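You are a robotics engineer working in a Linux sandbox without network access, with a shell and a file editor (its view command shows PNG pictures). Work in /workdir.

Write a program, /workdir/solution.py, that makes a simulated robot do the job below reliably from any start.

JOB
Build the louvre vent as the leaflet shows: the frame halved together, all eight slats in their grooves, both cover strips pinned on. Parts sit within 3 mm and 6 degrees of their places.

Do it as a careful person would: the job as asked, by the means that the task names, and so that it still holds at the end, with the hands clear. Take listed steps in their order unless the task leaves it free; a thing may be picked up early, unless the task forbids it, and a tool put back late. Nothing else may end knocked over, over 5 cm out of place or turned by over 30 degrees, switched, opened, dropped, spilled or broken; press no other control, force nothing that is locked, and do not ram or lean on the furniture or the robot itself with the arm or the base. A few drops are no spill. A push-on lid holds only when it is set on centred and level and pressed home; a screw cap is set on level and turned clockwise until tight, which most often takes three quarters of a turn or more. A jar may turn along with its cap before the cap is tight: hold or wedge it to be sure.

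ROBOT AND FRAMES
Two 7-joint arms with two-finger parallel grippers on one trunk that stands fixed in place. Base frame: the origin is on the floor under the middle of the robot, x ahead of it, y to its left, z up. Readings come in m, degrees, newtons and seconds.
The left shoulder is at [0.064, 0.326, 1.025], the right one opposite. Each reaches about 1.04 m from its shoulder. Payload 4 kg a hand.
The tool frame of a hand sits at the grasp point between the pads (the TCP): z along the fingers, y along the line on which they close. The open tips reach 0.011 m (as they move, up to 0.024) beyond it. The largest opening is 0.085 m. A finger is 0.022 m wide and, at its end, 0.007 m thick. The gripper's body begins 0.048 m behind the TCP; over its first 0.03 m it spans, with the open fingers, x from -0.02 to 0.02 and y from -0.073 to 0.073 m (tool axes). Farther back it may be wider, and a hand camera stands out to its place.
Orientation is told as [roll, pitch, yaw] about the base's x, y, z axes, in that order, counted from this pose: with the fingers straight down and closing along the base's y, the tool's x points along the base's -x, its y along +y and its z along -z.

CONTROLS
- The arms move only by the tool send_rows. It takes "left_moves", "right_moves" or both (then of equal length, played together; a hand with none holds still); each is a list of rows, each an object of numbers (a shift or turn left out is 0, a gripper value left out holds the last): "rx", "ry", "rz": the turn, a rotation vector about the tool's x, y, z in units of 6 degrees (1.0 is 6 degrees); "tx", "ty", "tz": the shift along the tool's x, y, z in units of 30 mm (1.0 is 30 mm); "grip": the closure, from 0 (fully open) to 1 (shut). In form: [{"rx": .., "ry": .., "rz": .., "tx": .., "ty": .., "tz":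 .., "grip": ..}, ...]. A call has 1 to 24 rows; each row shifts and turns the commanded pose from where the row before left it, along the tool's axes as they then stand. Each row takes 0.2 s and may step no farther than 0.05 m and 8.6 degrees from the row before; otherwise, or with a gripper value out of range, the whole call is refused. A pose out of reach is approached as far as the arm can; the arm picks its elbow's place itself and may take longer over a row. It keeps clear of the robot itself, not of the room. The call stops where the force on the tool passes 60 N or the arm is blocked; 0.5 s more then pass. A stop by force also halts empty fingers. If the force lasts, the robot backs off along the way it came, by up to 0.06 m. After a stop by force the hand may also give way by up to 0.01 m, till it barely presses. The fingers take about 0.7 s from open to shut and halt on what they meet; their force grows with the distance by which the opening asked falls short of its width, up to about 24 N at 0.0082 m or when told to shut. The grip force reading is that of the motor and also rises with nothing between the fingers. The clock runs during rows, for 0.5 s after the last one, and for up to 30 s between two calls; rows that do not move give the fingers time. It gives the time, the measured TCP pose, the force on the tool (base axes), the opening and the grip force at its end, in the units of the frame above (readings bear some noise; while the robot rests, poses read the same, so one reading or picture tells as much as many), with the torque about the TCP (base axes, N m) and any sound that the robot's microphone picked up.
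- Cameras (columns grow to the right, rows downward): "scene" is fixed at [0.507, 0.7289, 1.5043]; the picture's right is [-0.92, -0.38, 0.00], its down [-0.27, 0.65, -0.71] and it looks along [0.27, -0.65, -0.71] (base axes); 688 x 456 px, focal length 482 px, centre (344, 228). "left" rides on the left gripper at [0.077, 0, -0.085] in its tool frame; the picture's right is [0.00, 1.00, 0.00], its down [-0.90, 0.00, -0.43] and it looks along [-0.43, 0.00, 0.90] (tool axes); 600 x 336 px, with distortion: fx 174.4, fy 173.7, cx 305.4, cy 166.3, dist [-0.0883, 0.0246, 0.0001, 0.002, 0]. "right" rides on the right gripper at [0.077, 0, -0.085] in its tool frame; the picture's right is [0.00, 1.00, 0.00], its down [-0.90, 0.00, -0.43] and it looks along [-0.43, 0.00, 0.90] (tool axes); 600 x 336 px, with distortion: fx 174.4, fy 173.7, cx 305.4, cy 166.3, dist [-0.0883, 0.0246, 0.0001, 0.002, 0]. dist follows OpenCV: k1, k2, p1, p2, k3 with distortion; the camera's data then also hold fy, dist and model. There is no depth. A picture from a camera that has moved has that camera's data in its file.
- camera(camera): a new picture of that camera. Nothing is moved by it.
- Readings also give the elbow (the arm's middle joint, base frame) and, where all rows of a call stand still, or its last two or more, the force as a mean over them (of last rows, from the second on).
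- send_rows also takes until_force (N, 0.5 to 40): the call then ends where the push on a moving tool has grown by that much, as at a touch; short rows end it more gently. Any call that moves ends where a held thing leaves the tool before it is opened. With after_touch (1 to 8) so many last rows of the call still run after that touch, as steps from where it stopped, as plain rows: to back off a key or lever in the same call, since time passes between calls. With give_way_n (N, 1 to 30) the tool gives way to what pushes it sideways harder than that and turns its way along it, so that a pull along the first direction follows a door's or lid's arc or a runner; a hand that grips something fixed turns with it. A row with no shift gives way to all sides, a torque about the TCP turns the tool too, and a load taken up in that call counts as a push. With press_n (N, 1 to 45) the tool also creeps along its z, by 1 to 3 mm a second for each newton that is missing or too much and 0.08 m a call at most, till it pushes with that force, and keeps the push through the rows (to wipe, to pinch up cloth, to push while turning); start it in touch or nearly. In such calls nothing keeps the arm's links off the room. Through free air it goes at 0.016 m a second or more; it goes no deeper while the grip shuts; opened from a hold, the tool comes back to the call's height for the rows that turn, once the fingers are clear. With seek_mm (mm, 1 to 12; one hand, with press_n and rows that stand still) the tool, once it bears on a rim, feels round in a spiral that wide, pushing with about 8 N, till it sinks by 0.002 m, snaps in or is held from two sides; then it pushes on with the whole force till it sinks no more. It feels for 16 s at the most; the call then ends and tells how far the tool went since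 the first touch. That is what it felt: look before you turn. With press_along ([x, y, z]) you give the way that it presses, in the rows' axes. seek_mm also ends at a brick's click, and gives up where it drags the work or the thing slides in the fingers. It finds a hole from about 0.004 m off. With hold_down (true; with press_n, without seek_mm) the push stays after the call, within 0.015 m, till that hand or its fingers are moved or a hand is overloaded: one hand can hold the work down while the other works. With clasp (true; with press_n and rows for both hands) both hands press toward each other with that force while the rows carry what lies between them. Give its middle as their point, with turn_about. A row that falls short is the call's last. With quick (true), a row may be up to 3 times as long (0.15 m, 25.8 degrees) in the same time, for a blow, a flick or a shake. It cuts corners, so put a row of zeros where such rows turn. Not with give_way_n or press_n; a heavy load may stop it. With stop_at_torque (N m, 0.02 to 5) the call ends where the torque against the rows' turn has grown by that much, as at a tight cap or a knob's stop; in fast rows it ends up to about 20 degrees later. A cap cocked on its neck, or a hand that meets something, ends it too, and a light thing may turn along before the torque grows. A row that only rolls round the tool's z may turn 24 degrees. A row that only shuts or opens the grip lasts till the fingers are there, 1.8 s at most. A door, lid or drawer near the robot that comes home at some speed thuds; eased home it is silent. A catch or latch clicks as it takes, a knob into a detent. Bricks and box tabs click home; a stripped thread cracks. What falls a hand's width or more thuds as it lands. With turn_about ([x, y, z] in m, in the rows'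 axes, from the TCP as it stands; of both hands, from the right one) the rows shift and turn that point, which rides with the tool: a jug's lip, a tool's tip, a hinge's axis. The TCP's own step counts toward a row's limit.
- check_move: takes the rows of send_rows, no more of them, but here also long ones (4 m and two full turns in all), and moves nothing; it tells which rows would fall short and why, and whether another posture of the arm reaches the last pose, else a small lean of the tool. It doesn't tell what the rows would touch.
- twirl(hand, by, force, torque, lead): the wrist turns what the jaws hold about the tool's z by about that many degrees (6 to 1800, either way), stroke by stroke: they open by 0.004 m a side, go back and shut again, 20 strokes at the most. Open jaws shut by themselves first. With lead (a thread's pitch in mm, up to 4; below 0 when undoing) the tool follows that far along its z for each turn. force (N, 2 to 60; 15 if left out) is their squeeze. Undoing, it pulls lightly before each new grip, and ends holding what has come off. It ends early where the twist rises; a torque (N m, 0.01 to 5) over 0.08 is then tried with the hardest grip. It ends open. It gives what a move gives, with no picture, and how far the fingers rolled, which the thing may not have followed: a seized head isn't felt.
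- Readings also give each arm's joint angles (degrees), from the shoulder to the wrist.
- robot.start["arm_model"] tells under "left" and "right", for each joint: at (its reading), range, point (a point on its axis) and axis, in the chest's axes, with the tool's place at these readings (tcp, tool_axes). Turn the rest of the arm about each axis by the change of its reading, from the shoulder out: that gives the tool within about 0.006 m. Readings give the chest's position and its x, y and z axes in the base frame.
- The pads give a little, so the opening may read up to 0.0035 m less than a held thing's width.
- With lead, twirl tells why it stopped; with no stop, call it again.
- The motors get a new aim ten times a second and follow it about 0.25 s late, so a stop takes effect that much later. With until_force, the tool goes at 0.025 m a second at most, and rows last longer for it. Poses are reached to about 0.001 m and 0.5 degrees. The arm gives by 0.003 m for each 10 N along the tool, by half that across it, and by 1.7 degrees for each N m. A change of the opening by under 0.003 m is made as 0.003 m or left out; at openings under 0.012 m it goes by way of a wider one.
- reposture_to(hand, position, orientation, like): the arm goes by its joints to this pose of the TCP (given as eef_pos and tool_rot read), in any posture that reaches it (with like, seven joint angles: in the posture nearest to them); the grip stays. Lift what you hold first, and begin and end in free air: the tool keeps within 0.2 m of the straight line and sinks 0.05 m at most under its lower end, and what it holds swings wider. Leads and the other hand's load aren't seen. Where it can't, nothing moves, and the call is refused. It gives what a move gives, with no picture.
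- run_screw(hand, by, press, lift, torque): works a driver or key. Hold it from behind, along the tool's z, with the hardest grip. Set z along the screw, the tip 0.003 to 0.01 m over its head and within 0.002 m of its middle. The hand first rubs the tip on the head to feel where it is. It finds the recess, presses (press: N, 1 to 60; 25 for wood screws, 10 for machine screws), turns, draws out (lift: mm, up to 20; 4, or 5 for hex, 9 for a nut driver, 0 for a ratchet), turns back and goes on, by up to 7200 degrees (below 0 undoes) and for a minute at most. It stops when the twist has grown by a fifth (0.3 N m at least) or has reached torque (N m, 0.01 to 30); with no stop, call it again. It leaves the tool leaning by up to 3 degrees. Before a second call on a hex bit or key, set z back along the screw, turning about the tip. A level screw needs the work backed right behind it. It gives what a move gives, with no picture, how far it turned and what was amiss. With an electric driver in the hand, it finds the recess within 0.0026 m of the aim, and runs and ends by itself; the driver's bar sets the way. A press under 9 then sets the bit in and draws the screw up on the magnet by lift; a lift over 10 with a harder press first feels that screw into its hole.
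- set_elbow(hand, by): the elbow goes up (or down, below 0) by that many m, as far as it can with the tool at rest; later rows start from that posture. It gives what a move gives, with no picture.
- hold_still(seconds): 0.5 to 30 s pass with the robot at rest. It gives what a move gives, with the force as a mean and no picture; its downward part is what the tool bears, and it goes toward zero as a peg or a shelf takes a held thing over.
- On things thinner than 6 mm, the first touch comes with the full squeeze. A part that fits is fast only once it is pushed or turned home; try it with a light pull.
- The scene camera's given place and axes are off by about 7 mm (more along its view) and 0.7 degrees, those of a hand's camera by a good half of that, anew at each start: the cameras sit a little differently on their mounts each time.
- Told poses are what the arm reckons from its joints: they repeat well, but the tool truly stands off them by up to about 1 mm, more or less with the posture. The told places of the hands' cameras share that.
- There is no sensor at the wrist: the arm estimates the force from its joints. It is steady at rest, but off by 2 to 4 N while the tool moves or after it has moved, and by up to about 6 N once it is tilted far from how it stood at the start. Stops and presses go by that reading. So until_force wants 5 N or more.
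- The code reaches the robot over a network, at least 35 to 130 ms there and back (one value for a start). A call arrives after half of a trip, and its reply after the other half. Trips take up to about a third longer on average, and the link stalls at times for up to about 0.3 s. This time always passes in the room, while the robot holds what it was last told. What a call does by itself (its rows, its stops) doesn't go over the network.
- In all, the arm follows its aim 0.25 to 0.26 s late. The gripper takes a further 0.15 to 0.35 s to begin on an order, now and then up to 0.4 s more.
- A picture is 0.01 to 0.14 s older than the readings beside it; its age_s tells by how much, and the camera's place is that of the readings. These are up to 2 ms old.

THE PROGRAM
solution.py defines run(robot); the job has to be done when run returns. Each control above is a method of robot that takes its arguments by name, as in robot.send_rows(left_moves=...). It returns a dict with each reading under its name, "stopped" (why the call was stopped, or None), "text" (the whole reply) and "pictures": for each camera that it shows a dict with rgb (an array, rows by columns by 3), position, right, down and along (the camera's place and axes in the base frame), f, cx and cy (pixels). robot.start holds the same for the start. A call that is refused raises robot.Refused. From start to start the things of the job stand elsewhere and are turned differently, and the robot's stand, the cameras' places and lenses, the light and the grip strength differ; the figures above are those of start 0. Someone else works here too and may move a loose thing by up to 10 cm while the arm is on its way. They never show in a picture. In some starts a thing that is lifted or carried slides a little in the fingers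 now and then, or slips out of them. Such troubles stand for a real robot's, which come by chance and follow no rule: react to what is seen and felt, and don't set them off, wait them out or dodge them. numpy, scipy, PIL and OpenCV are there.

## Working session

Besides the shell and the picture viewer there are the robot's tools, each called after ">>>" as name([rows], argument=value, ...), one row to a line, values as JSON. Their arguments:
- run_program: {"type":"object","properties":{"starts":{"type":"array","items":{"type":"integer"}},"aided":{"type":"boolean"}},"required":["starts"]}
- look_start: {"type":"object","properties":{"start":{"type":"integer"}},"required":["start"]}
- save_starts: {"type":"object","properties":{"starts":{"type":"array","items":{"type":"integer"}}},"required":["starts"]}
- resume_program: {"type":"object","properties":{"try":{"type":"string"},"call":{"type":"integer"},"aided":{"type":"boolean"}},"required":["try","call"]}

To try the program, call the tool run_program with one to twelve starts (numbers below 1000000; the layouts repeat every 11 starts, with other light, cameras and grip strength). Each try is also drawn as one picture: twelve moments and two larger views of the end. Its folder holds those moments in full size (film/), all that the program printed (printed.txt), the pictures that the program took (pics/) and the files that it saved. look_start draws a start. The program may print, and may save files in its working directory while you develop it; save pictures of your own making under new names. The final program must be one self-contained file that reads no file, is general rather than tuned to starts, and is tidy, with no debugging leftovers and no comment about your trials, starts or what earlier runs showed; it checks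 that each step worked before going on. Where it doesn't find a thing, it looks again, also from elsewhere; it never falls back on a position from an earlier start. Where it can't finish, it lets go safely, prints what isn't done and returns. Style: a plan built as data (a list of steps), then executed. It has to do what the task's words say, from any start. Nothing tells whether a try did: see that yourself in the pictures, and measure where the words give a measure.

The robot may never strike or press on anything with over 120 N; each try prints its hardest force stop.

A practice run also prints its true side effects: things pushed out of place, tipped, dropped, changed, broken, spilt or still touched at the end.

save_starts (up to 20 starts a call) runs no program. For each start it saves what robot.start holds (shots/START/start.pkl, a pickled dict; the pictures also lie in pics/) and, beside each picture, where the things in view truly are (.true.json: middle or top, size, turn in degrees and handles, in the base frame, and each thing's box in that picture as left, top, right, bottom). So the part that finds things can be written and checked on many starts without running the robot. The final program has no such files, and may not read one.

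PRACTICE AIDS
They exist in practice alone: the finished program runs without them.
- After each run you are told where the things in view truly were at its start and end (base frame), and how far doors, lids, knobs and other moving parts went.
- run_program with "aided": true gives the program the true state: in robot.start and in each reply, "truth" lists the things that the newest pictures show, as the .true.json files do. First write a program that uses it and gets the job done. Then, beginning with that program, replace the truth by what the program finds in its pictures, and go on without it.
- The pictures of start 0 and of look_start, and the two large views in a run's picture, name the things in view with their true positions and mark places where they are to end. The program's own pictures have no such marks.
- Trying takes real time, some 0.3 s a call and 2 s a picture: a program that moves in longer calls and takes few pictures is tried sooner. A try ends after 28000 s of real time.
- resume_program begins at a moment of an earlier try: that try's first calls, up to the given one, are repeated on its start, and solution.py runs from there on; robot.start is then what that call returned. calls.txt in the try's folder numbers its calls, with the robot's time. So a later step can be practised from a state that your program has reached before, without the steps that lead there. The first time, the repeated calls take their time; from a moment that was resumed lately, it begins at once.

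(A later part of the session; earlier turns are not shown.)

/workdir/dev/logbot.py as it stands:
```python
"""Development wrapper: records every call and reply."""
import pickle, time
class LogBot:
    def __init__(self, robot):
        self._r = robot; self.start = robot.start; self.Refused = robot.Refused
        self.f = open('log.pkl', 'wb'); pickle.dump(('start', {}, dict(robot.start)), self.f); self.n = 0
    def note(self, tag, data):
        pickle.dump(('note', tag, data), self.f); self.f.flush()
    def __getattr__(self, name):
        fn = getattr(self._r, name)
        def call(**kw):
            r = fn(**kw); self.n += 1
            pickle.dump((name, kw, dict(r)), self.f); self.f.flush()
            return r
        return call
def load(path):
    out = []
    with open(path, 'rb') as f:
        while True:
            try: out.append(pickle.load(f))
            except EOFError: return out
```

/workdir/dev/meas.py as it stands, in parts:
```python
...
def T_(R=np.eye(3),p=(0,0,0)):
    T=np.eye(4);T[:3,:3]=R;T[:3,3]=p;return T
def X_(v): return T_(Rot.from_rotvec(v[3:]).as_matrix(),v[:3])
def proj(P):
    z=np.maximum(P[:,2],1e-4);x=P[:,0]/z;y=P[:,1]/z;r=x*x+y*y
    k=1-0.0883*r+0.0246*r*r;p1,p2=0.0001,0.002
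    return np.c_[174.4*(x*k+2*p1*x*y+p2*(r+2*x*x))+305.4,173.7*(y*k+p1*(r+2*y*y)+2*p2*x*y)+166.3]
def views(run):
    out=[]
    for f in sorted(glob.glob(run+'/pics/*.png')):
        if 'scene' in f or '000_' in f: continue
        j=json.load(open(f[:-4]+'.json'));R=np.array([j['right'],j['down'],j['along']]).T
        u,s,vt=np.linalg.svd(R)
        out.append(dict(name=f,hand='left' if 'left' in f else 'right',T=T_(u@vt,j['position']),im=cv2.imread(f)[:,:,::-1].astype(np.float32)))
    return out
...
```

View /workdir/v/a.png

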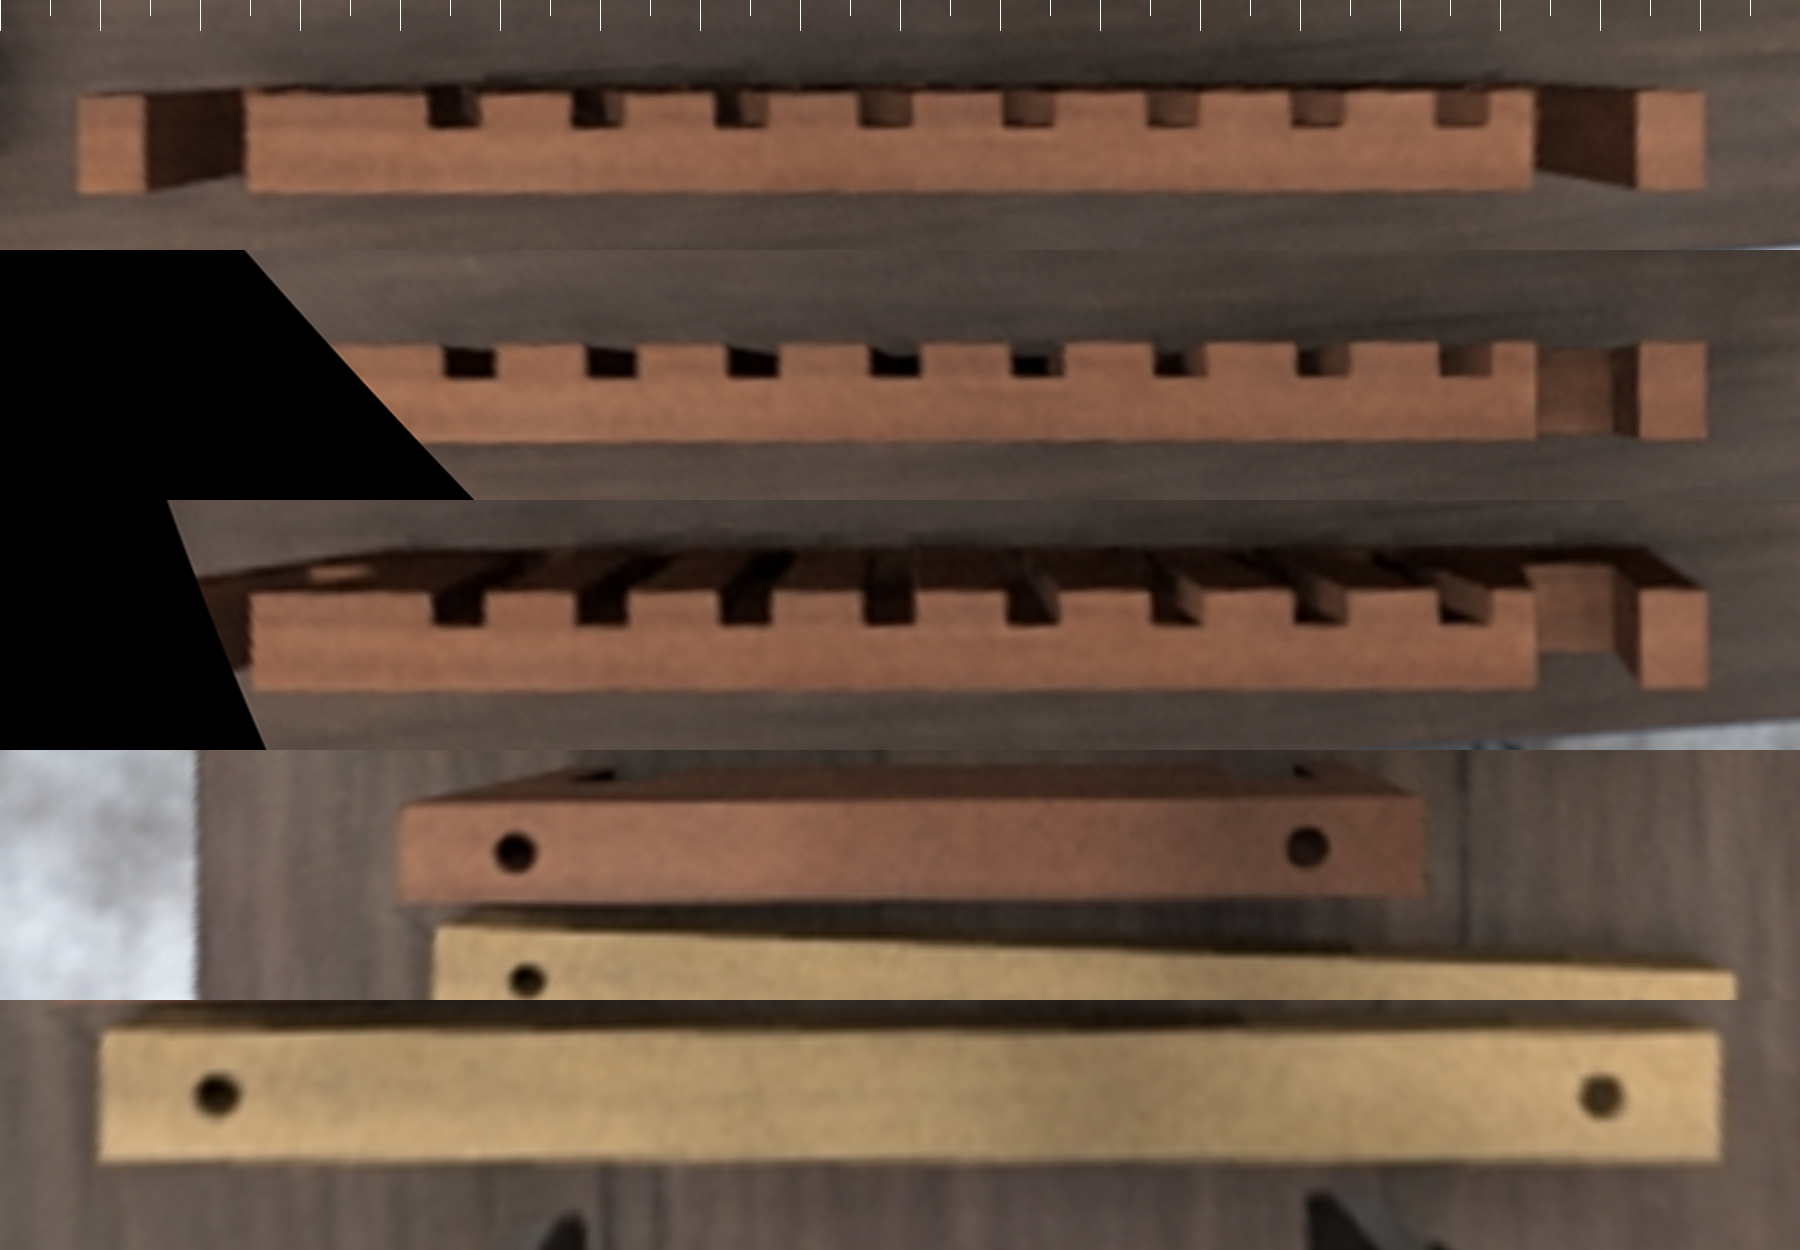

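```bash
cd /workdir/dev; cat > m2.py <<'EOF'
from meas import *
V=views('/workdir/runs/002_start0')+views('/workdir/runs/003_start0')
mode=sys.argv[1]
D=dict(L=328,W=20,H=44,nc=140,nw=20.6,nd=22,pitch=29,g0=-13.5,gw=8.7,gd=7,sl=35,gl=42,eL=208,eW=20,ec=80,enw=20.6,end=22,eh=8.6,sL=328,sW=26,sh=8.6,lL=152,lW=8,lH=50)
fixed={'L','H'}
DK=[k for k in D if k not in fixed]
def seg(a,b,n,m=1.5):
    a=np.array(a,float);b=np.array(b,float);L=np.linalg.norm(b-a);t=np.linspace(m/L,1-m/L,n) if n>1 else np.array([.5])
    return np.c_[a+t[:,None]*(b-a),np.tile((b-a)/L,(n,1))]
def circ(c,r,n=10):
    a=np.arange(n)*2*np.pi/n
    return np.c_[c[0]+r*np.cos(a),c[1]+r*np.sin(a),c[2]+0*a,-np.sin(a),np.cos(a),0*a]
def side(d,s):
    w=d['W']/2;H=d['H'];L=d['L']/2;a=d['nc']-d['nw']/2;b=d['nc']+d['nw']/2;E=[];z=H-d['nd']
    sl=np.radians(d['sl']);ho=d['gw']/2/np.cos(sl);gy=d['g0']+d['pitch']*(np.arange(8)-3.5)
    for k in(1,-1):
        for y in(a,b,L):E.append(seg((-w,k*y,H),(w,k*y,H),6,3))
        for x in(-w,w):E.append(seg((x,k*b,H),(x,k*L,H),3,3))
        for x in(-w,w):
            E.append(seg((x,k*a,z),(x,k*b,z),3,4))
    E.append(seg((-s*w,-a,H),(-s*w,a,H),50,3))
    ys=[-a]+[y+k*ho for y in gy for k in(-1,1)]+[a]
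    for i in range(9):E.append(seg((s*w,ys[2*i],H),(s*w,ys[2*i+1],H),3,3))
    for y in gy:
        E.append(seg((s*(w-d['gd']),y-ho,H),(s*(w-d['gd']),y+ho,H),2,3.5))
        for k in(-1,1):E.append(seg((s*(w-d['gd']),y+k*ho,H),(s*w,y+k*ho,H),2,2.8))
    u=np.array([0,np.sin(sl),-np.cos(sl)])
    for y in gy:
        for k in(1,):
            p=np.array([s*w,y+k*ho,H]);E.append(seg(p+8*u,p+34*u,5))
    return np.vstack(E)
def endp(d):
    L=d['eL']/2;w=d['eW']/2;H=d['H'];E=[]
    for k in(1,-1):
        E+=[seg((-L,k*w,H),(L,k*w,H),40,3),seg((k*L,-w,H),(k*L,w,H),6,3),circ((k*d['ec'],0,H),d['eh']/2)]
        for y in(-w,w):
            for j in(-1,1):E.append(seg((k*d['ec']+j*d['enw']/2,y,0),(k*d['ec']+j*d['enw']/2,y,d['end']),5,4))
            E.append(seg((k*d['ec']-d['enw']/2,y,d['end']),(k*d['ec']+d['enw']/2,y,d['end']),4,4))
    return np.vstack(E)
def strip(d):
    L=d['sL']/2;w=d['sW']/2;H=12;E=[]
    for k in(1,-1):E+=[seg((k*w,-L,H),(k*w,L,H),50,3),seg((-w,k*L,H),(w,k*L,H),6,3),circ((0,k*d['nc'],H),d['sh']/2)]
    return np.vstack(E)
def slat(d):
    L=d['lL']/2;w=d['lW']/2;H=d['lH'];E=[]
    for k in(1,-1):E+=[seg((-L,k*w,H),(L,k*w,H),20,3),seg((k*L,-w,H),(k*L,w,H),2,3)]
    return np.vstack(E)
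tr=json.load(open('/workdir/shots/0/pics/000_scene.true.json'))['things']
parts=[]
for t in tr:
    c=np.array(t['centre'])*1000;n=t['name']
    if 'side' in n:s=-1 if 'far' in n else 1;parts.append(dict(f=lambda d,s=s:side(d,s),p=[c[0],c[1],t['yaw']+90],box=[((-10,-129,0),(10,129,44)),((-10,-164,0),(10,164,22)),((-10,151,0),(10,164,44)),((-10,-164,0),(10,-151,44))],n=n))
    elif 'end' in n:parts.append(dict(f=endp,p=[c[0],c[1],t['yaw']+90],box=[((-104,-10,22),(104,10,44)),((-69.5,-10,0),(69.5,10,44)),((90.5,-10,0),(104,10,44)),((-104,-10,0),(-90.5,10,44))],n=n))
    elif 'strip' in n:parts.append(dict(f=strip,p=[c[0],c[1],t['yaw']+90],box=[((-13,-164,0),(13,164,12))],n=n))
    elif 'slat' in n:parts.append(dict(f=slat,p=[c[0],c[1],t['yaw']+90],box=[((-76,-4,8),(76,4,50))],n=n))
def TP(p):return T_(Rot.from_euler('z',p[2],degrees=True).as_matrix(),(p[0],p[1],740))
for v in V:
    v['T'][:3,3]*=1000
    v['g']=cv2.GaussianBlur(v['im'],(0,0),0.6)
    m=(v['g'].max(2)<45)|((v['g'][...,0]-v['g'][...,2]<4)&(v['g'].max(2)<110));m[215:]=m[215:]&True
    m[:185]=False
    v['mask']=cv2.dilate(cv2.morphologyEx(m.astype(np.uint8),cv2.MORPH_OPEN,np.ones((5,5))),np.ones((11,11)))>0
nv=len(V);npart=len(parts)
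x=np.r_[np.zeros(12),np.zeros(6*nv),np.ravel([p['p'] for p in parts]),[D[k] for k in DK]]
o1=12;o2=12+6*nv;o3=o2+3*npart
def cam(x,i):
    m=x[:6] if V[i]['hand']=='left' else x[6:12];e=x[o1+6*i:o1+6*i+6]
    f=lambda v:X_(np.r_[v[:3],np.radians(v[3:])])
    return V[i]['T']@f(m)@f(e)
def world(x):
    d=dict(D);d.update(zip(DK,x[o3:]));out=[]
    for j,p in enumerate(parts):
        E=p['f'](d);T=TP(x[o2+3*j:o2+3*j+3]);out.append(np.c_[E[:,:3]@T[:3,:3].T+T[:3,3],E[:,3:]@T[:3,:3].T,np.full(len(E),j)])
    return np.vstack(out)
def assoc(x,rng):
    Wp=world(x);obs=[]
    for i,v in enumerate(V):
        C=cam(x,i);Pc=(Wp[:,:3]-C[:3,3])@C[:3,:3];uv=proj(Pc);dist=np.linalg.norm(Pc,axis=1)
        ok=(Pc[:,2]>0.45*dist)&(uv[:,0]>10)&(uv[:,0]<590)&(uv[:,1]>8)&(uv[:,1]<328)&(dist<260)
        for j,p in enumerate(parts):
            T=TP(x[o2+3*j:o2+3*j+3]);a=(Wp[:,:3]-T[:3,3])@T[:3,:3];b=(C[:3,3]-T[:3,3])@T[:3,:3]-a
            for lo,hi in p['box']:
                t1=(np.array(lo)+.5-a)/b;t2=(np.array(hi)-.5-a)/b
                ok&=~(np.maximum(np.minimum(t1,t2).max(1),0)<np.minimum(np.maximum(t1,t2).min(1),1))
        idx=np.nonzero(ok)[0];idx=idx[~v['mask'][uv[idx,1].astype(int),uv[idx,0].astype(int)]]
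        if not len(idx):obs.append((idx,np.zeros((0,2)),np.zeros((0,2))));continue
        t=proj(Pc[idx]+0.1*Wp[idx,3:6]@C[:3,:3])-uv[idx];t/=np.linalg.norm(t,axis=1)[:,None];n=np.c_[-t[:,1],t[:,0]]
        s=np.arange(-rng-1,rng+1.01,.25);pr=0
        for k in(-.7,0,.7):
            q=uv[idx,None]+s[None,:,None]*n[:,None]+k*t[:,None]
            pr=pr+np.stack([map_coordinates(v['g'][...,c],[q[...,1],q[...,0]],order=1) for c in range(3)],-1)/3
        g=np.linalg.norm(pr[:,6:]-pr[:,:-6],axis=2);ss=s[3:-3];k=np.clip(g.argmax(1),2,len(ss)-3);r=np.arange(len(k))
        a,b,c=g[r,k-2],g[r,k],g[r,k+2];off=ss[k]+0.25*(a-c)/np.minimum(a-2*b+c,-1e-6)
        good=(b>18)&(b>=a)&(b>=c)&(abs(off)<rng)
        obs.append((idx[good],(uv[idx]+off[:,None]*n)[good],n[good]))
    return obs
def res(x,obs,sv):
    Wp=world(x);out=[]
    for i,(idx,q,n) in enumerate(obs):
        C=cam(x,i);out.append(((proj((Wp[idx,:3]-C[:3,3])@C[:3,:3])-q)*n).sum(1))
    return np.concatenate(out)
x0=x.copy()
for it,(rng,sv,sd) in enumerate([(8,.01,.01),(6,.05,.01),(4,.5,.01),(3,1,.3),(2.5,1,1),(2,1,3),(2,1,3)]):
    obs=assoc(x,rng);sig=np.r_[[5,5,5,1,1,1]*2,np.tile([.7,.7,.7,.2,.2,.2],nv)*sv,[3,3,2]*npart,[sd]*len(DK)]
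    own=np.concatenate([np.full(len(o[0]),i) for i,o in enumerate(obs)])
    r=res(x,obs,sv);J=np.zeros((len(r),len(x)))
    for k in list(range(o1))+list(range(o2,len(x))):
        y=x.copy();y[k]+=1e-3;J[:,k]=(res(y,obs,sv)-r)/1e-3
    for k in range(6):
        y=x.copy();y[o1+k:o2:6]+=1e-3;J[np.arange(len(r)),o1+6*own+k]=(res(y,obs,sv)-r)/1e-3
    dx=x*0
    for _ in range(10):
        e=r+J@dx;w=1/(1+(e/(rng/6))**2)/.5**2
        dx=-np.linalg.solve(J.T@(J*w[:,None])+np.diag(1/sig**2),J.T@(w*r)+(x-x0)/sig**2)
    x=x+dx;print(it,len(r),np.median(abs(r+J@dx)),x[:12])
print({k:round(float(v),2) for k,v in zip(DK,x[o3:])})
print(x[o2:o3].reshape(-1,3)-x0[o2:o3].reshape(-1,3))
for i,v in enumerate(V):
    if len(obs[i][0])>150:print(v['name'][14:17],v['name'][-13:],len(obs[i][0]),x[o1+6*i:o1+6*i+6])
pickle.dump(dict(cams={v['name']:cam(x,i) for i,v in enumerate(V)},parts=[(p['n'],TP(x[o2+3*j:o2+3*j+3])) for j,p in enumerate(parts)]),open('/workdir/dev/m2.pkl','wb'))
EOF
time python3 m2.py cam
```

```text
0 7290 0.3766620339674658 [-2.172 -0.25   3.48  -0.406  0.591  0.219 -2.167  4.018 -0.142 -0.125  0.09  -0.024]
1 7837 0.24425979812145165 [-2.232 -0.054  3.54  -0.364  0.639  0.23  -2.359  4.131 -0.095 -0.124  0.129 -0.016]
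2 7887 0.17062008954757962 [-1.926  0.216  3.907 -0.329  0.524  0.263 -2.648  4.378 -0.192 -0.066  0.186  0.012]
3 7821 0.13370501963387288 [-1.515  0.261  3.823 -0.289  0.489  0.213 -2.693  4.421 -0.154 -0.057  0.203  0.022]
4 7817 0.1311583235382528 [-1.438  0.277  3.816 -0.271  0.483  0.197 -2.719  4.445 -0.113 -0.045  0.206  0.024]
5 7785 0.12631202839076902 [-1.334  0.372  3.894 -0.219  0.456  0.198 -2.722  4.488 -0.161 -0.019  0.214  0.03 ]
6 7632 0.12122558074209633 [-1.331  0.273  3.889 -0.255  0.446  0.197 -2.719  4.462 -0.168 -0.028  0.215  0.032]
{'W': 19.68, 'nc': 140.13, 'nw': 20.91, 'nd': 22.33, 'pitch': 29.03, 'g0': -13.87, 'gw': 8.89, 'gd': 6.94, 'sl': 35.36, 'gl': 42.0, 'eL': 207.67, 'eW': 20.08, 'ec': 80.04, 'enw': 21.39, 'end': 22.82, 'eh': 8.19, 'sL': 327.23, 'sW': 25.77, 'sh': 8.76, 'lL': 152.84, 'lW': 8.04, 'lH': 48.96}
[[-0.314  1.062 -0.159]
 [ 0.465  0.139  0.167]
 [ 0.136  0.965 -0.344]
 [ 0.572  0.381 -0.07 ]
 [-0.124  0.208  0.415]
 [ 0.753  0.537  0.435]
 [ 0.01   0.857  0.368]
 [ 0.209  0.243  0.453]
 [-0.228  0.371  0.417]
 [-0.211  0.733  0.374]
 [ 0.093  0.865  0.312]
 [ 0.355  0.123  0.312]
 [ 0.475  0.383  0.4  ]
 [ 0.717  0.748  0.428]]
002 009_right.png 198 [-0.041  0.128  0.198  0.001  0.024  0.048]
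002 011_right.png 193 [-0.257  0.272 -0.329 -0.032  0.055 -0.011]
002 016_right.png 182 [-0.165  0.105 -0.123  0.028  0.023  0.036]
002 026_right.png 156 [ 0.084 -0.025 -0.129 -0.035 -0.068  0.05 ]
002 029_right.png 157 [ 0.17   0.065 -0.067 -0.039 -0.003  0.068]
002 031_right.png 179 [ 0.156 -0.11   0.052 -0.039 -0.087  0.032]
002 033_right.png 218 [ 0.033 -0.421  0.019 -0.102 -0.069  0.013]
002 036_right.png 160 [-0.017 -0.037  0.164  0.029  0.008  0.013]
002 038_right.png 162 [ 0.03  -0.356 -0.022  0.056 -0.065 -0.026]
002 040_right.png 280 [ 0.08  -0.475 -0.255 -0.027  0.07  -0.035]
002 043_right.png 243 [ 0.165  0.377  0.056 -0.    -0.057 -0.071]
002 045_right.png 374 [-0.016 -0.155  0.23  -0.047 -0.044 -0.02 ]
002 047_right.png 258 [-0.012 -0.646  0.461 -0.042 -0.002 -0.018]
002 /058_left.png 245 [-0.113 -0.196 -0.279  0.041  0.038 -0.04 ]
002 /060_left.png 185 [-0.017  0.076 -0.429 -0.055  0.096  0.061]
003 067_right.png 208 [-0.015 -0.466 -0.16  -0.012 -0.075 -0.038]
003 081_right.png 189 [ 0.205  0.208  0.369  0.037 -0.128 -0.039]
003 091_right.png 192 [-0.059 -0.288  0.219 -0.023 -0.04  -0.079]
003 095_right.png 169 [-0.213 -0.145  0.746 -0.046  0.025 -0.004]
003 102_right.png 186 [-0.076  0.16  -0.403  0.068  0.082 -0.022]
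003 105_right.png 156 [-0.055  0.106 -0.289  0.074  0.07  -0.04 ]
003 /110_left.png 163 [ 0.152  0.076 -0.026 -0.04  -0.028  0.081]
003 /121_left.png 174 [ 0.042 -0.159  0.159  0.088 -0.01  -0.035]
003 /141_left.png 167 [ 0.232  0.294 -0.174  0.007  0.04   0.143]
003 /144_left.png 153 [-0.029  0.083  0.047 -0.037  0.122  0.194]
real	0m9.884s
user	0m12.098s
sys	0m0.307s
```

```bash
cd /workdir; python3 -c "
import pickle
for i in range(20):
    r=pickle.load(open(f'shots/{i}/start.pkl','rb')); print(i,r['left_joint angles'],r['right_joint angles'])
"
cat > dev/kin.py <<'EOF'
import numpy as np
from scipy.spatial.transform import Rotation as Rot
R0 = np.diag([-1.0, 1.0, -1.0])
def rot(rpy): return Rot.from_euler('xyz', rpy, degrees=True).as_matrix() @ R0
def fk(start,h,q,joints=False):
    m=start['arm_model'][h];T=np.eye(4);pts=[];axs=[]
    for a,p,d in zip(m['axis'],m['point'],np.radians(np.array(q)-m['at'])):
        a=np.array(a)/np.linalg.norm(a);pts.append(T[:3,:3]@p+T[:3,3]+start['chest position']);axs.append(T[:3,:3]@a)
        R=Rot.from_rotvec(a*d).as_matrix();S=np.eye(4);S[:3,:3]=R;S[:3,3]=p-R@p;T=T@S
    p=T[:3,:3]@m['tcp']+T[:3,3]+start['chest position'];R=T[:3,:3]@np.array(m['tool_axes']).T
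    return (p,R,np.array(pts),np.array(axs)) if joints else (p,R)
def ik(start,h,p,R,q0):
    q=np.array(q0,float)
    for _ in range(200):
        a,b,P,A=fk(start,h,q,True);e=np.r_[p-a,0.3*Rot.from_matrix(R@b.T).as_rotvec()]
        J=np.r_[np.cross(A,a-P).T,0.3*A.T];d=J.T@np.linalg.solve(J@J.T+1e-4*np.eye(6),e)
        q+=np.degrees(d)*min(1,0.2/max(abs(d).max(),1e-9))
    return q,np.linalg.norm(e)
EOF
cd dev; python3 -c "
from kin import *
import pickle
np.set_printoptions(precision=3,suppress=True,linewidth=200)
s=pickle.load(open('../shots/0/start.pkl','rb'))
for q in ([-41,44.9,-98.4,86,44.9,98.7,127.8],[0,30,0,80,0,70,90],[30,30,0,80,0,70,90]):
    p,R,P,A=fk(s,'left',q,True);print(p,Rot.from_matrix(R@R0).as_euler('xyz',degrees=True),P[3])
for p,r in [((0.5,0.33,1.0),(0,0,0)),((0.78,0.45,0.8),(0,-25,0)),((0.625,-0.11,0.8),None),((0.72,-0.13,0.8),(0,-25,-35)),((0.54,-0.12,0.8),(0,-25,-35))]:
    R=rot(r) if r else Rot.from_euler('ZXY',[-15,35,-25],degrees=True).as_matrix()@R0
    q,e=ik(s,'left',np.array(p),R,[0,30,0,80,0,70,120]);print(p,q,e,fk(s,'left',q,True)[2][3])
"
```

```text
0 [139.0, -44.9, 81.6, 86.0, 44.9, 98.7, 127.8] [8.3, 20.4, -30.6, 77.2, 10.3, 85.2, 141.7]
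1 [-5.1, 19.4, -22.1, 87.3, 7.5, 74.7, 162.1] [-10.5, 31.9, -47.0, 82.1, 23.5, 76.0, 142.1]
2 [-27.5, 25.8, -60.2, 78.8, 22.3, 87.8, 149.1] [16.7, 22.5, -23.4, 74.8, 8.8, 84.5, 140.7]
3 [-54.6, 5.0, -1.6, 92.5, 0.1, 82.5, -127.0] [-2.7, 20.4, -41.6, 84.6, 13.6, 80.2, 140.6]
4 [-22.6, 22.2, -47.3, 84.4, 16.3, 80.5, 154.8] [8.1, 22.4, -31.9, 83.0, 11.8, 78.0, 139.6]
5 [-47.9, 5.4, 2.4, 95.0, -0.3, 79.7, -129.6] [-2.4, 19.6, -40.3, 84.3, 12.7, 80.7, 141.6]
6 [-54.0, 23.9, -3.7, 81.2, 1.6, 74.9, -129.8] [20.1, 23.3, -19.8, 75.5, 7.7, 82.4, 140.7]
7 [-51.2, 5.0, 0.3, 91.7, 0.0, 83.3, -128.5] [3.4, 21.8, -36.2, 84.8, 13.0, 77.6, 139.6]
8 [-26.2, 33.2, -68.8, 80.0, 30.7, 87.2, 139.4] [-0.6, 31.7, -36.9, 77.4, 18.9, 77.1, 143.7]
9 [-52.6, 24.2, -3.4, 82.1, 1.4, 73.8, -131.0] [3.9, 33.3, -35.0, 72.6, 18.6, 79.6, 142.2]
10 [135.9, -46.6, 81.4, 92.1, 46.1, 94.8, 126.7] [7.0, 19.5, -30.8, 78.3, 9.9, 84.9, 142.7]
11 [-38.8, 23.4, 20.3, 79.9, -8.0, 78.1, -120.8] [-8.0, 30.5, -45.3, 76.4, 21.4, 81.7, 143.8]
12 [124.2, -42.5, 76.7, 93.9, 41.4, 96.0, 133.2] [6.4, 34.3, -33.2, 72.0, 18.3, 78.9, 141.5]
13 [-21.5, 22.6, -47.4, 83.0, 16.7, 81.6, 154.1] [8.4, 35.4, -32.8, 70.4, 18.7, 79.3, 140.3]
14 [29.0, 32.4, 58.7, 82.3, -27.7, 80.6, -149.8] [-2.6, 31.8, -40.6, 75.4, 20.2, 79.9, 143.0]
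15 [-12.8, 20.5, -34.2, 83.5, 11.4, 79.4, 158.3] [8.5, 22.4, -32.1, 80.8, 12.0, 80.2, 139.3]
16 [141.3, -47.2, 82.3, 87.7, 47.1, 97.2, 125.2] [-16.5, 31.2, -53.3, 82.6, 25.2, 78.6, 142.4]
17 [-32.0, 19.2, -53.1, 83.3, 15.3, 85.2, 159.3] [-0.7, 34.2, -40.2, 76.9, 21.8, 76.6, 140.5]
18 [26.7, 25.3, 53.0, 76.8, -19.9, 87.5, -155.7] [-10.0, 32.5, -47.9, 80.8, 24.1, 77.3, 141.3]
19 [-47.4, 39.6, -94.8, 87.6, 39.6, 94.8, 135.1] [5.5, 32.9, -31.7, 74.3, 17.0, 77.3, 143.4]
[0.459 0.283 1.07 ] [-0.095  0.006  0.065] [0.272 0.532 1.327]
[0.566 0.329 0.972] [-0.002  0.006 90.001] [0.27  0.335 1.389]
[0.497 0.076 0.972] [-0.002  0.006 60.001] [0.245 0.23  1.389]
(0.5, 0.33, 1.0) [-10.196  21.108 -14.182  89.866   5.406  69.702 175.051] 2.6276398179387283e-16 [0.207 0.362 1.418]
(0.78, 0.45, 0.8) [-19.5    56.777 -16.293  69.927  15.843  30.528 181.384] 3.2544620490687737e-16 [0.389 0.453 1.257]
(0.625, -0.11, 0.8) [ 54.601  71.874  -0.105  41.74   44.566  73.067 132.175] 4.651979600974317e-16 [0.296 0.007 1.156]
(0.72, -0.13, 0.8) [ 27.896  67.26  -20.953  46.193  26.004  44.663 168.101] 3.3267712200816563e-16 [0.405 0.154 1.19 ]
(0.54, -0.12, 0.8) [ 38.263  48.63  -11.475  88.134  34.455  22.282 141.338] 1.181566415067625e-16 [0.311 0.139 1.304]
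```

```bash
cd /workdir; cat > dev/simple.py <<'EOF'
import numpy as np
from scipy.spatial.transform import Rotation as Rot
from logbot import LogBot
np.set_printoptions(precision=2,suppress=True,linewidth=200)
R0 = np.diag([-1.0, 1.0, -1.0])
def rot(rpy): return Rot.from_euler('xyz', rpy, degrees=True).as_matrix() @ R0
def zxy(a): return Rot.from_euler('ZXY',a,degrees=True).as_matrix()@R0
class S:
    def __init__(s,robot):
        s.robot=LogBot(robot); s.r=robot.start; s.cmd={h:s.pose(h) for h in('left','right')}
    def pose(s,h): return np.array(s.r[h+'_eef_pos']), rot(s.r[h+'_tool_rot'])
    def err(s,h):
        p,R=s.pose(h);c,C=s.cmd[h];return np.r_[(p-c)*1000,np.degrees(Rot.from_matrix(R@C.T).as_rotvec())]
    def show(s,h,tag=''):
        r=s.r;print(tag,r[h+'_eef_pos'],r[h+'_tool_rot'],s.err(h),r[h+'_joint angles'],r['stopped'],r['time_s'],[l for l in r['text'].split('\n') if 'reach' in l])
    def go(s,h,p,Rb,grip=None,n=None,**kw):
        p0,Ra=s.cmd[h];p=np.array(p,float);rv=Rot.from_matrix(Ra.T@Rb).as_rotvec()
        n=n or int(max(np.linalg.norm(p-p0)/0.04,np.degrees(np.linalg.norm(rv))/8))+1;rows=[]
        for i in range(n):
            R=Ra@Rot.from_rotvec(rv*i/n).as_matrix();t=R.T@(p-p0)/n/0.03;w=np.degrees(rv)/n/6
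            row=dict(tx=t[0],ty=t[1],tz=t[2],rx=w[0],ry=w[1],rz=w[2])
            if grip is not None:row['grip']=grip
            rows.append({k:float(v) for k,v in row.items()})
        for i in range(0,n,24):s.r=s.robot.send_rows(**{h+'_moves':rows[i:i+24]},**kw)
        s.cmd[h]=(p,Rb)
EOF
cat > solution.py <<'EOF'
import sys
sys.path.insert(0,'/workdir/dev')
from simple import *
def run(robot):
    s=S(robot);h='right'
    p=np.array([0.62,-0.1,0.87]);R=rot([0,0,0])
    s.go(h,p,R);s.show(h)
    for ax in range(3):
        for k in range(20):
            p=p+np.eye(3)[ax]*0.00025;s.go(h,p,R);print('T',ax,s.r[h+'_eef_pos'],s.r[h+'_tool_rot'],s.err(h))
    for ax in range(3):
        for k in range(12):
            R=Rot.from_rotvec(np.eye(3)[ax]*np.radians(.125)).as_matrix()@R;s.go(h,p,R);print('R',ax,s.r[h+'_eef_pos'],s.r[h+'_tool_rot'],s.err(h))
    s.go(h,[0.45,-0.45,1.0],rot([0,0,0]));s.show(h)
    h='left'
    try:
        s.r=s.robot.reposture_to(hand=h,position=[0.48,0.27,1.05],orientation=[0,0,0],like=[-27.5,25.8,-60.2,78.8,22.3,87.8,149.1]);print(s.r['text'])
    except robot.Refused as e: print('REFUSED',e)
    s.cmd[h]=s.pose(h)
    for p,R in [((0.78,0.45,0.86),zxy([-14,0,-25])),((0.72,0.2,0.86),zxy([9,0,-25])),((0.68,0.09,0.84),zxy([-15,35,-25])),((0.625,-0.11,0.84),zxy([-15,35,-25]))]:
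        s.go(h,p,R);s.show(h,'L')
    p=np.array(p)
    for ax in range(3):
        for k in range(14):
            p=p+np.eye(3)[ax]*0.00025;s.go(h,p,R);print('T',ax,s.r[h+'_eef_pos'],s.r[h+'_tool_rot'],s.err(h))
    s.go(h,(0.62,-0.05,0.9),zxy([0,0,0]),grip=0.9);s.show(h)
    s.go('right',(0.62,-0.27,0.86),zxy([90-360*0,0,0])@np.eye(3) if False else zxy([0,55,0]));s.show('right');s.robot.camera(camera='right')
EOF
```

```text
(no output)
```

>>> run_program(starts=[0])

```text
start 0: the program ran to its end; ended at 134 s after 148 calls; force stops 0; side effects: none; picture: runs/004_start0/film.png
truly, at the start (base frame, m): far vent side middle [0.849, -0.017, 0.762], turned -93.0 degrees; near vent side middle [0.565, 0.029, 0.762], turned -94.0 degrees; vent end middle [0.797, -0.232, 0.762], turned -95.0 degrees; cover strip middle [0.755, -0.345, 0.746], turned -2.0 degrees; vent end middle [0.721, -0.297, 0.762], turned -90.0 degrees; cover strip middle [0.768, -0.446, 0.746], turned 6.0 degrees; louvre slat middle [0.773, 0.446, 0.769], turned -98.0 degrees; louvre slat middle [0.769, 0.418, 0.769], turned -98.0 degrees; louvre slat middle [0.766, 0.389, 0.769], turned -98.0 degrees; louvre slat middle [0.762, 0.36, 0.769], turned -98.0 degrees; louvre slat middle [0.758, 0.331, 0.769], turned -98.0 degrees; louvre slat middle [0.754, 0.303, 0.769], turned -98.0 degrees; louvre slat middle [0.75, 0.274, 0.769], turned -98.0 degrees; louvre slat middle [0.746, 0.245, 0.769], turned -98.0 degrees; headed pin middle [0.606, 0.396, 0.769], turned -94.0 degrees; headed pin middle [0.603, 0.358, 0.769], turned -94.0 degrees
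truly, at the end (base frame, m): far vent side middle [0.849, -0.017, 0.762], turned -93.0 degrees; near vent side middle [0.565, 0.029, 0.762], turned -94.0 degrees; vent end middle [0.797, -0.232, 0.762], turned -95.0 degrees; cover strip middle [0.755, -0.345, 0.746], turned -2.0 degrees; vent end middle [0.721, -0.297, 0.762], turned -90.0 degrees; cover strip middle [0.768, -0.446, 0.746], turned 6.0 degrees; louvre slat middle [0.773, 0.446, 0.769], turned -98.0 degrees; louvre slat middle [0.769, 0.418, 0.769], turned -98.0 degrees; louvre slat middle [0.766, 0.389, 0.769], turned -98.0 degrees; louvre slat middle [0.762, 0.36, 0.769], turned -98.0 degrees; louvre slat middle [0.758, 0.331, 0.769], turned -98.0 degrees; louvre slat middle [0.754, 0.303, 0.769], turned -98.0 degrees; louvre slat middle [0.75, 0.274, 0.769], turned -98.0 degrees; louvre slat middle [0.746, 0.245, 0.769], turned -98.0 degrees; headed pin middle [0.606, 0.396, 0.769], turned -94.0 degrees; headed pin middle [0.603, 0.358, 0.769], turned -94.0 degrees
.08  0.07]
T 1 [0.6292, -0.1097, 0.8435] [37.4, -20.5, -29.8] [ 0.7  -0.7   3.5  -0.36 -0.08  0.07]
T 1 [0.6291, -0.1098, 0.8435] [37.4, -20.5, -29.8] [ 0.6  -1.05  3.5  -0.36 -0.08  0.07]
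T 1 [0.6291, -0.1097, 0.8435] [37.4, -20.5, -29.8] [ 0.6  -1.2   3.5  -0.36 -0.08  0.07]
T 1 [0.6291, -0.1098, 0.8435] [37.4, -20.5, -29.8] [ 0.6  -1.55  3.5  -0.36 -0.08  0.07]
T 1 [0.6288, -0.1087, 0.8436] [37.4, -20.5, -29.8] [ 0.3  -0.7   3.6  -0.36 -0.08  0.07]
T 1 [0.6287, -0.1087, 0.8434] [37.4, -20.5, -29.8] [ 0.2  -0.95  3.4  -0.36 -0.08  0.07]
T 1 [0.6297, -0.1084, 0.8436] [37.4, -20.5, -29.8] [ 1.2  -0.9   3.6  -0.36 -0.08  0.07]
T 1 [0.6296, -0.1084, 0.8435] [37.4, -20.5, -29.8] [ 1.1  -1.15  3.5  -0.36 -0.08  0.07]
T 1 [0.6291, -0.1075, 0.8436] [37.4, -20.5, -29.8] [ 0.6  -0.5   3.6  -0.36 -0.08  0.07]
T 1 [0.6291, -0.1076, 0.8437] [37.4, -20.5, -29.8] [ 0.6  -0.85  3.7  -0.36 -0.08  0.07]
T 1 [0.6291, -0.1076, 0.8436] [37.4, -20.5, -29.8] [ 0.6  -1.1   3.6  -0.36 -0.08  0.07]
T 2 [0.6291, -0.1076, 0.8436] [37.4, -20.5, -29.8] [ 0.6  -1.1   3.35 -0.36 -0.08  0.07]
T 2 [0.629, -0.1075, 0.8445] [37.4, -20.5, -29.8] [ 0.5  -1.    4.   -0.36 -0.08  0.07]
T 2 [0.6291, -0.1075, 0.8446] [37.4, -20.5, -29.8] [ 0.6  -1.    3.85 -0.36 -0.08  0.07]
T 2 [0.6291, -0.1075, 0.8445] [37.4, -20.5, -29.8] [ 0.6  -1.    3.5  -0.36 -0.08  0.07]
T 2 [0.6291, -0.1075, 0.8445] [37.4, -20.5, -29.8] [ 0.6  -1.    3.25 -0.36 -0.08  0.07]
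T 2 [0.6291, -0.1075, 0.8445] [37.4, -20.5, -29.8] [ 0.6  -1.    3.   -0.36 -0.08  0.07]
T 2 [0.6293, -0.1078, 0.8457] [37.4, -20.5, -29.8] [ 0.8  -1.3   3.95 -0.36 -0.08  0.07]
T 2 [0.6293, -0.1077, 0.8456] [37.4, -20.5, -29.8] [ 0.8  -1.2   3.6  -0.36 -0.08  0.07]
T 2 [0.6292, -0.1077, 0.8455] [37.4, -20.5, -29.8] [ 0.7  -1.2   3.25 -0.36 -0.08  0.07]
T 2 [0.6293, -0.1077, 0.8455] [37.4, -20.5, -29.8] [ 0.8  -1.2   3.   -0.36 -0.08  0.07]
T 2 [0.629, -0.1078, 0.8466] [37.4, -20.5, -29.8] [ 0.5  -1.3   3.85 -0.36 -0.08  0.07]
T 2 [0.6291, -0.1078, 0.8466] [37.4, -20.5, -29.8] [ 0.6  -1.3   3.6  -0.36 -0.08  0.07]
T 2 [0.629, -0.1078, 0.8465] [37.4, -20.5, -29.8] [ 0.5  -1.3   3.25 -0.36 -0.08  0.07]
T 2 [0.629, -0.1078, 0.8466] [37.4, -20.5, -29.8] [ 0.5  -1.3   3.1  -0.36 -0.08  0.07]
 [0.6208, -0.0509, 0.9038] [-0.4, 0.0, 0.0] [ 0.8 -0.9  3.8 -0.4  0.   0. ] [22.1, 67.3, -57.5, 33.3, 50.9, 92.6, 130.3] None 131.4 []
 [0.619, -0.2699, 0.86] [55.3, 0.0, 0.0] [-1.   0.1  0.   0.3  0.   0. ] [-48.2, 87.6, -85.5, 72.1, 32.4, 68.7, 169.0] None 134.4 []
```

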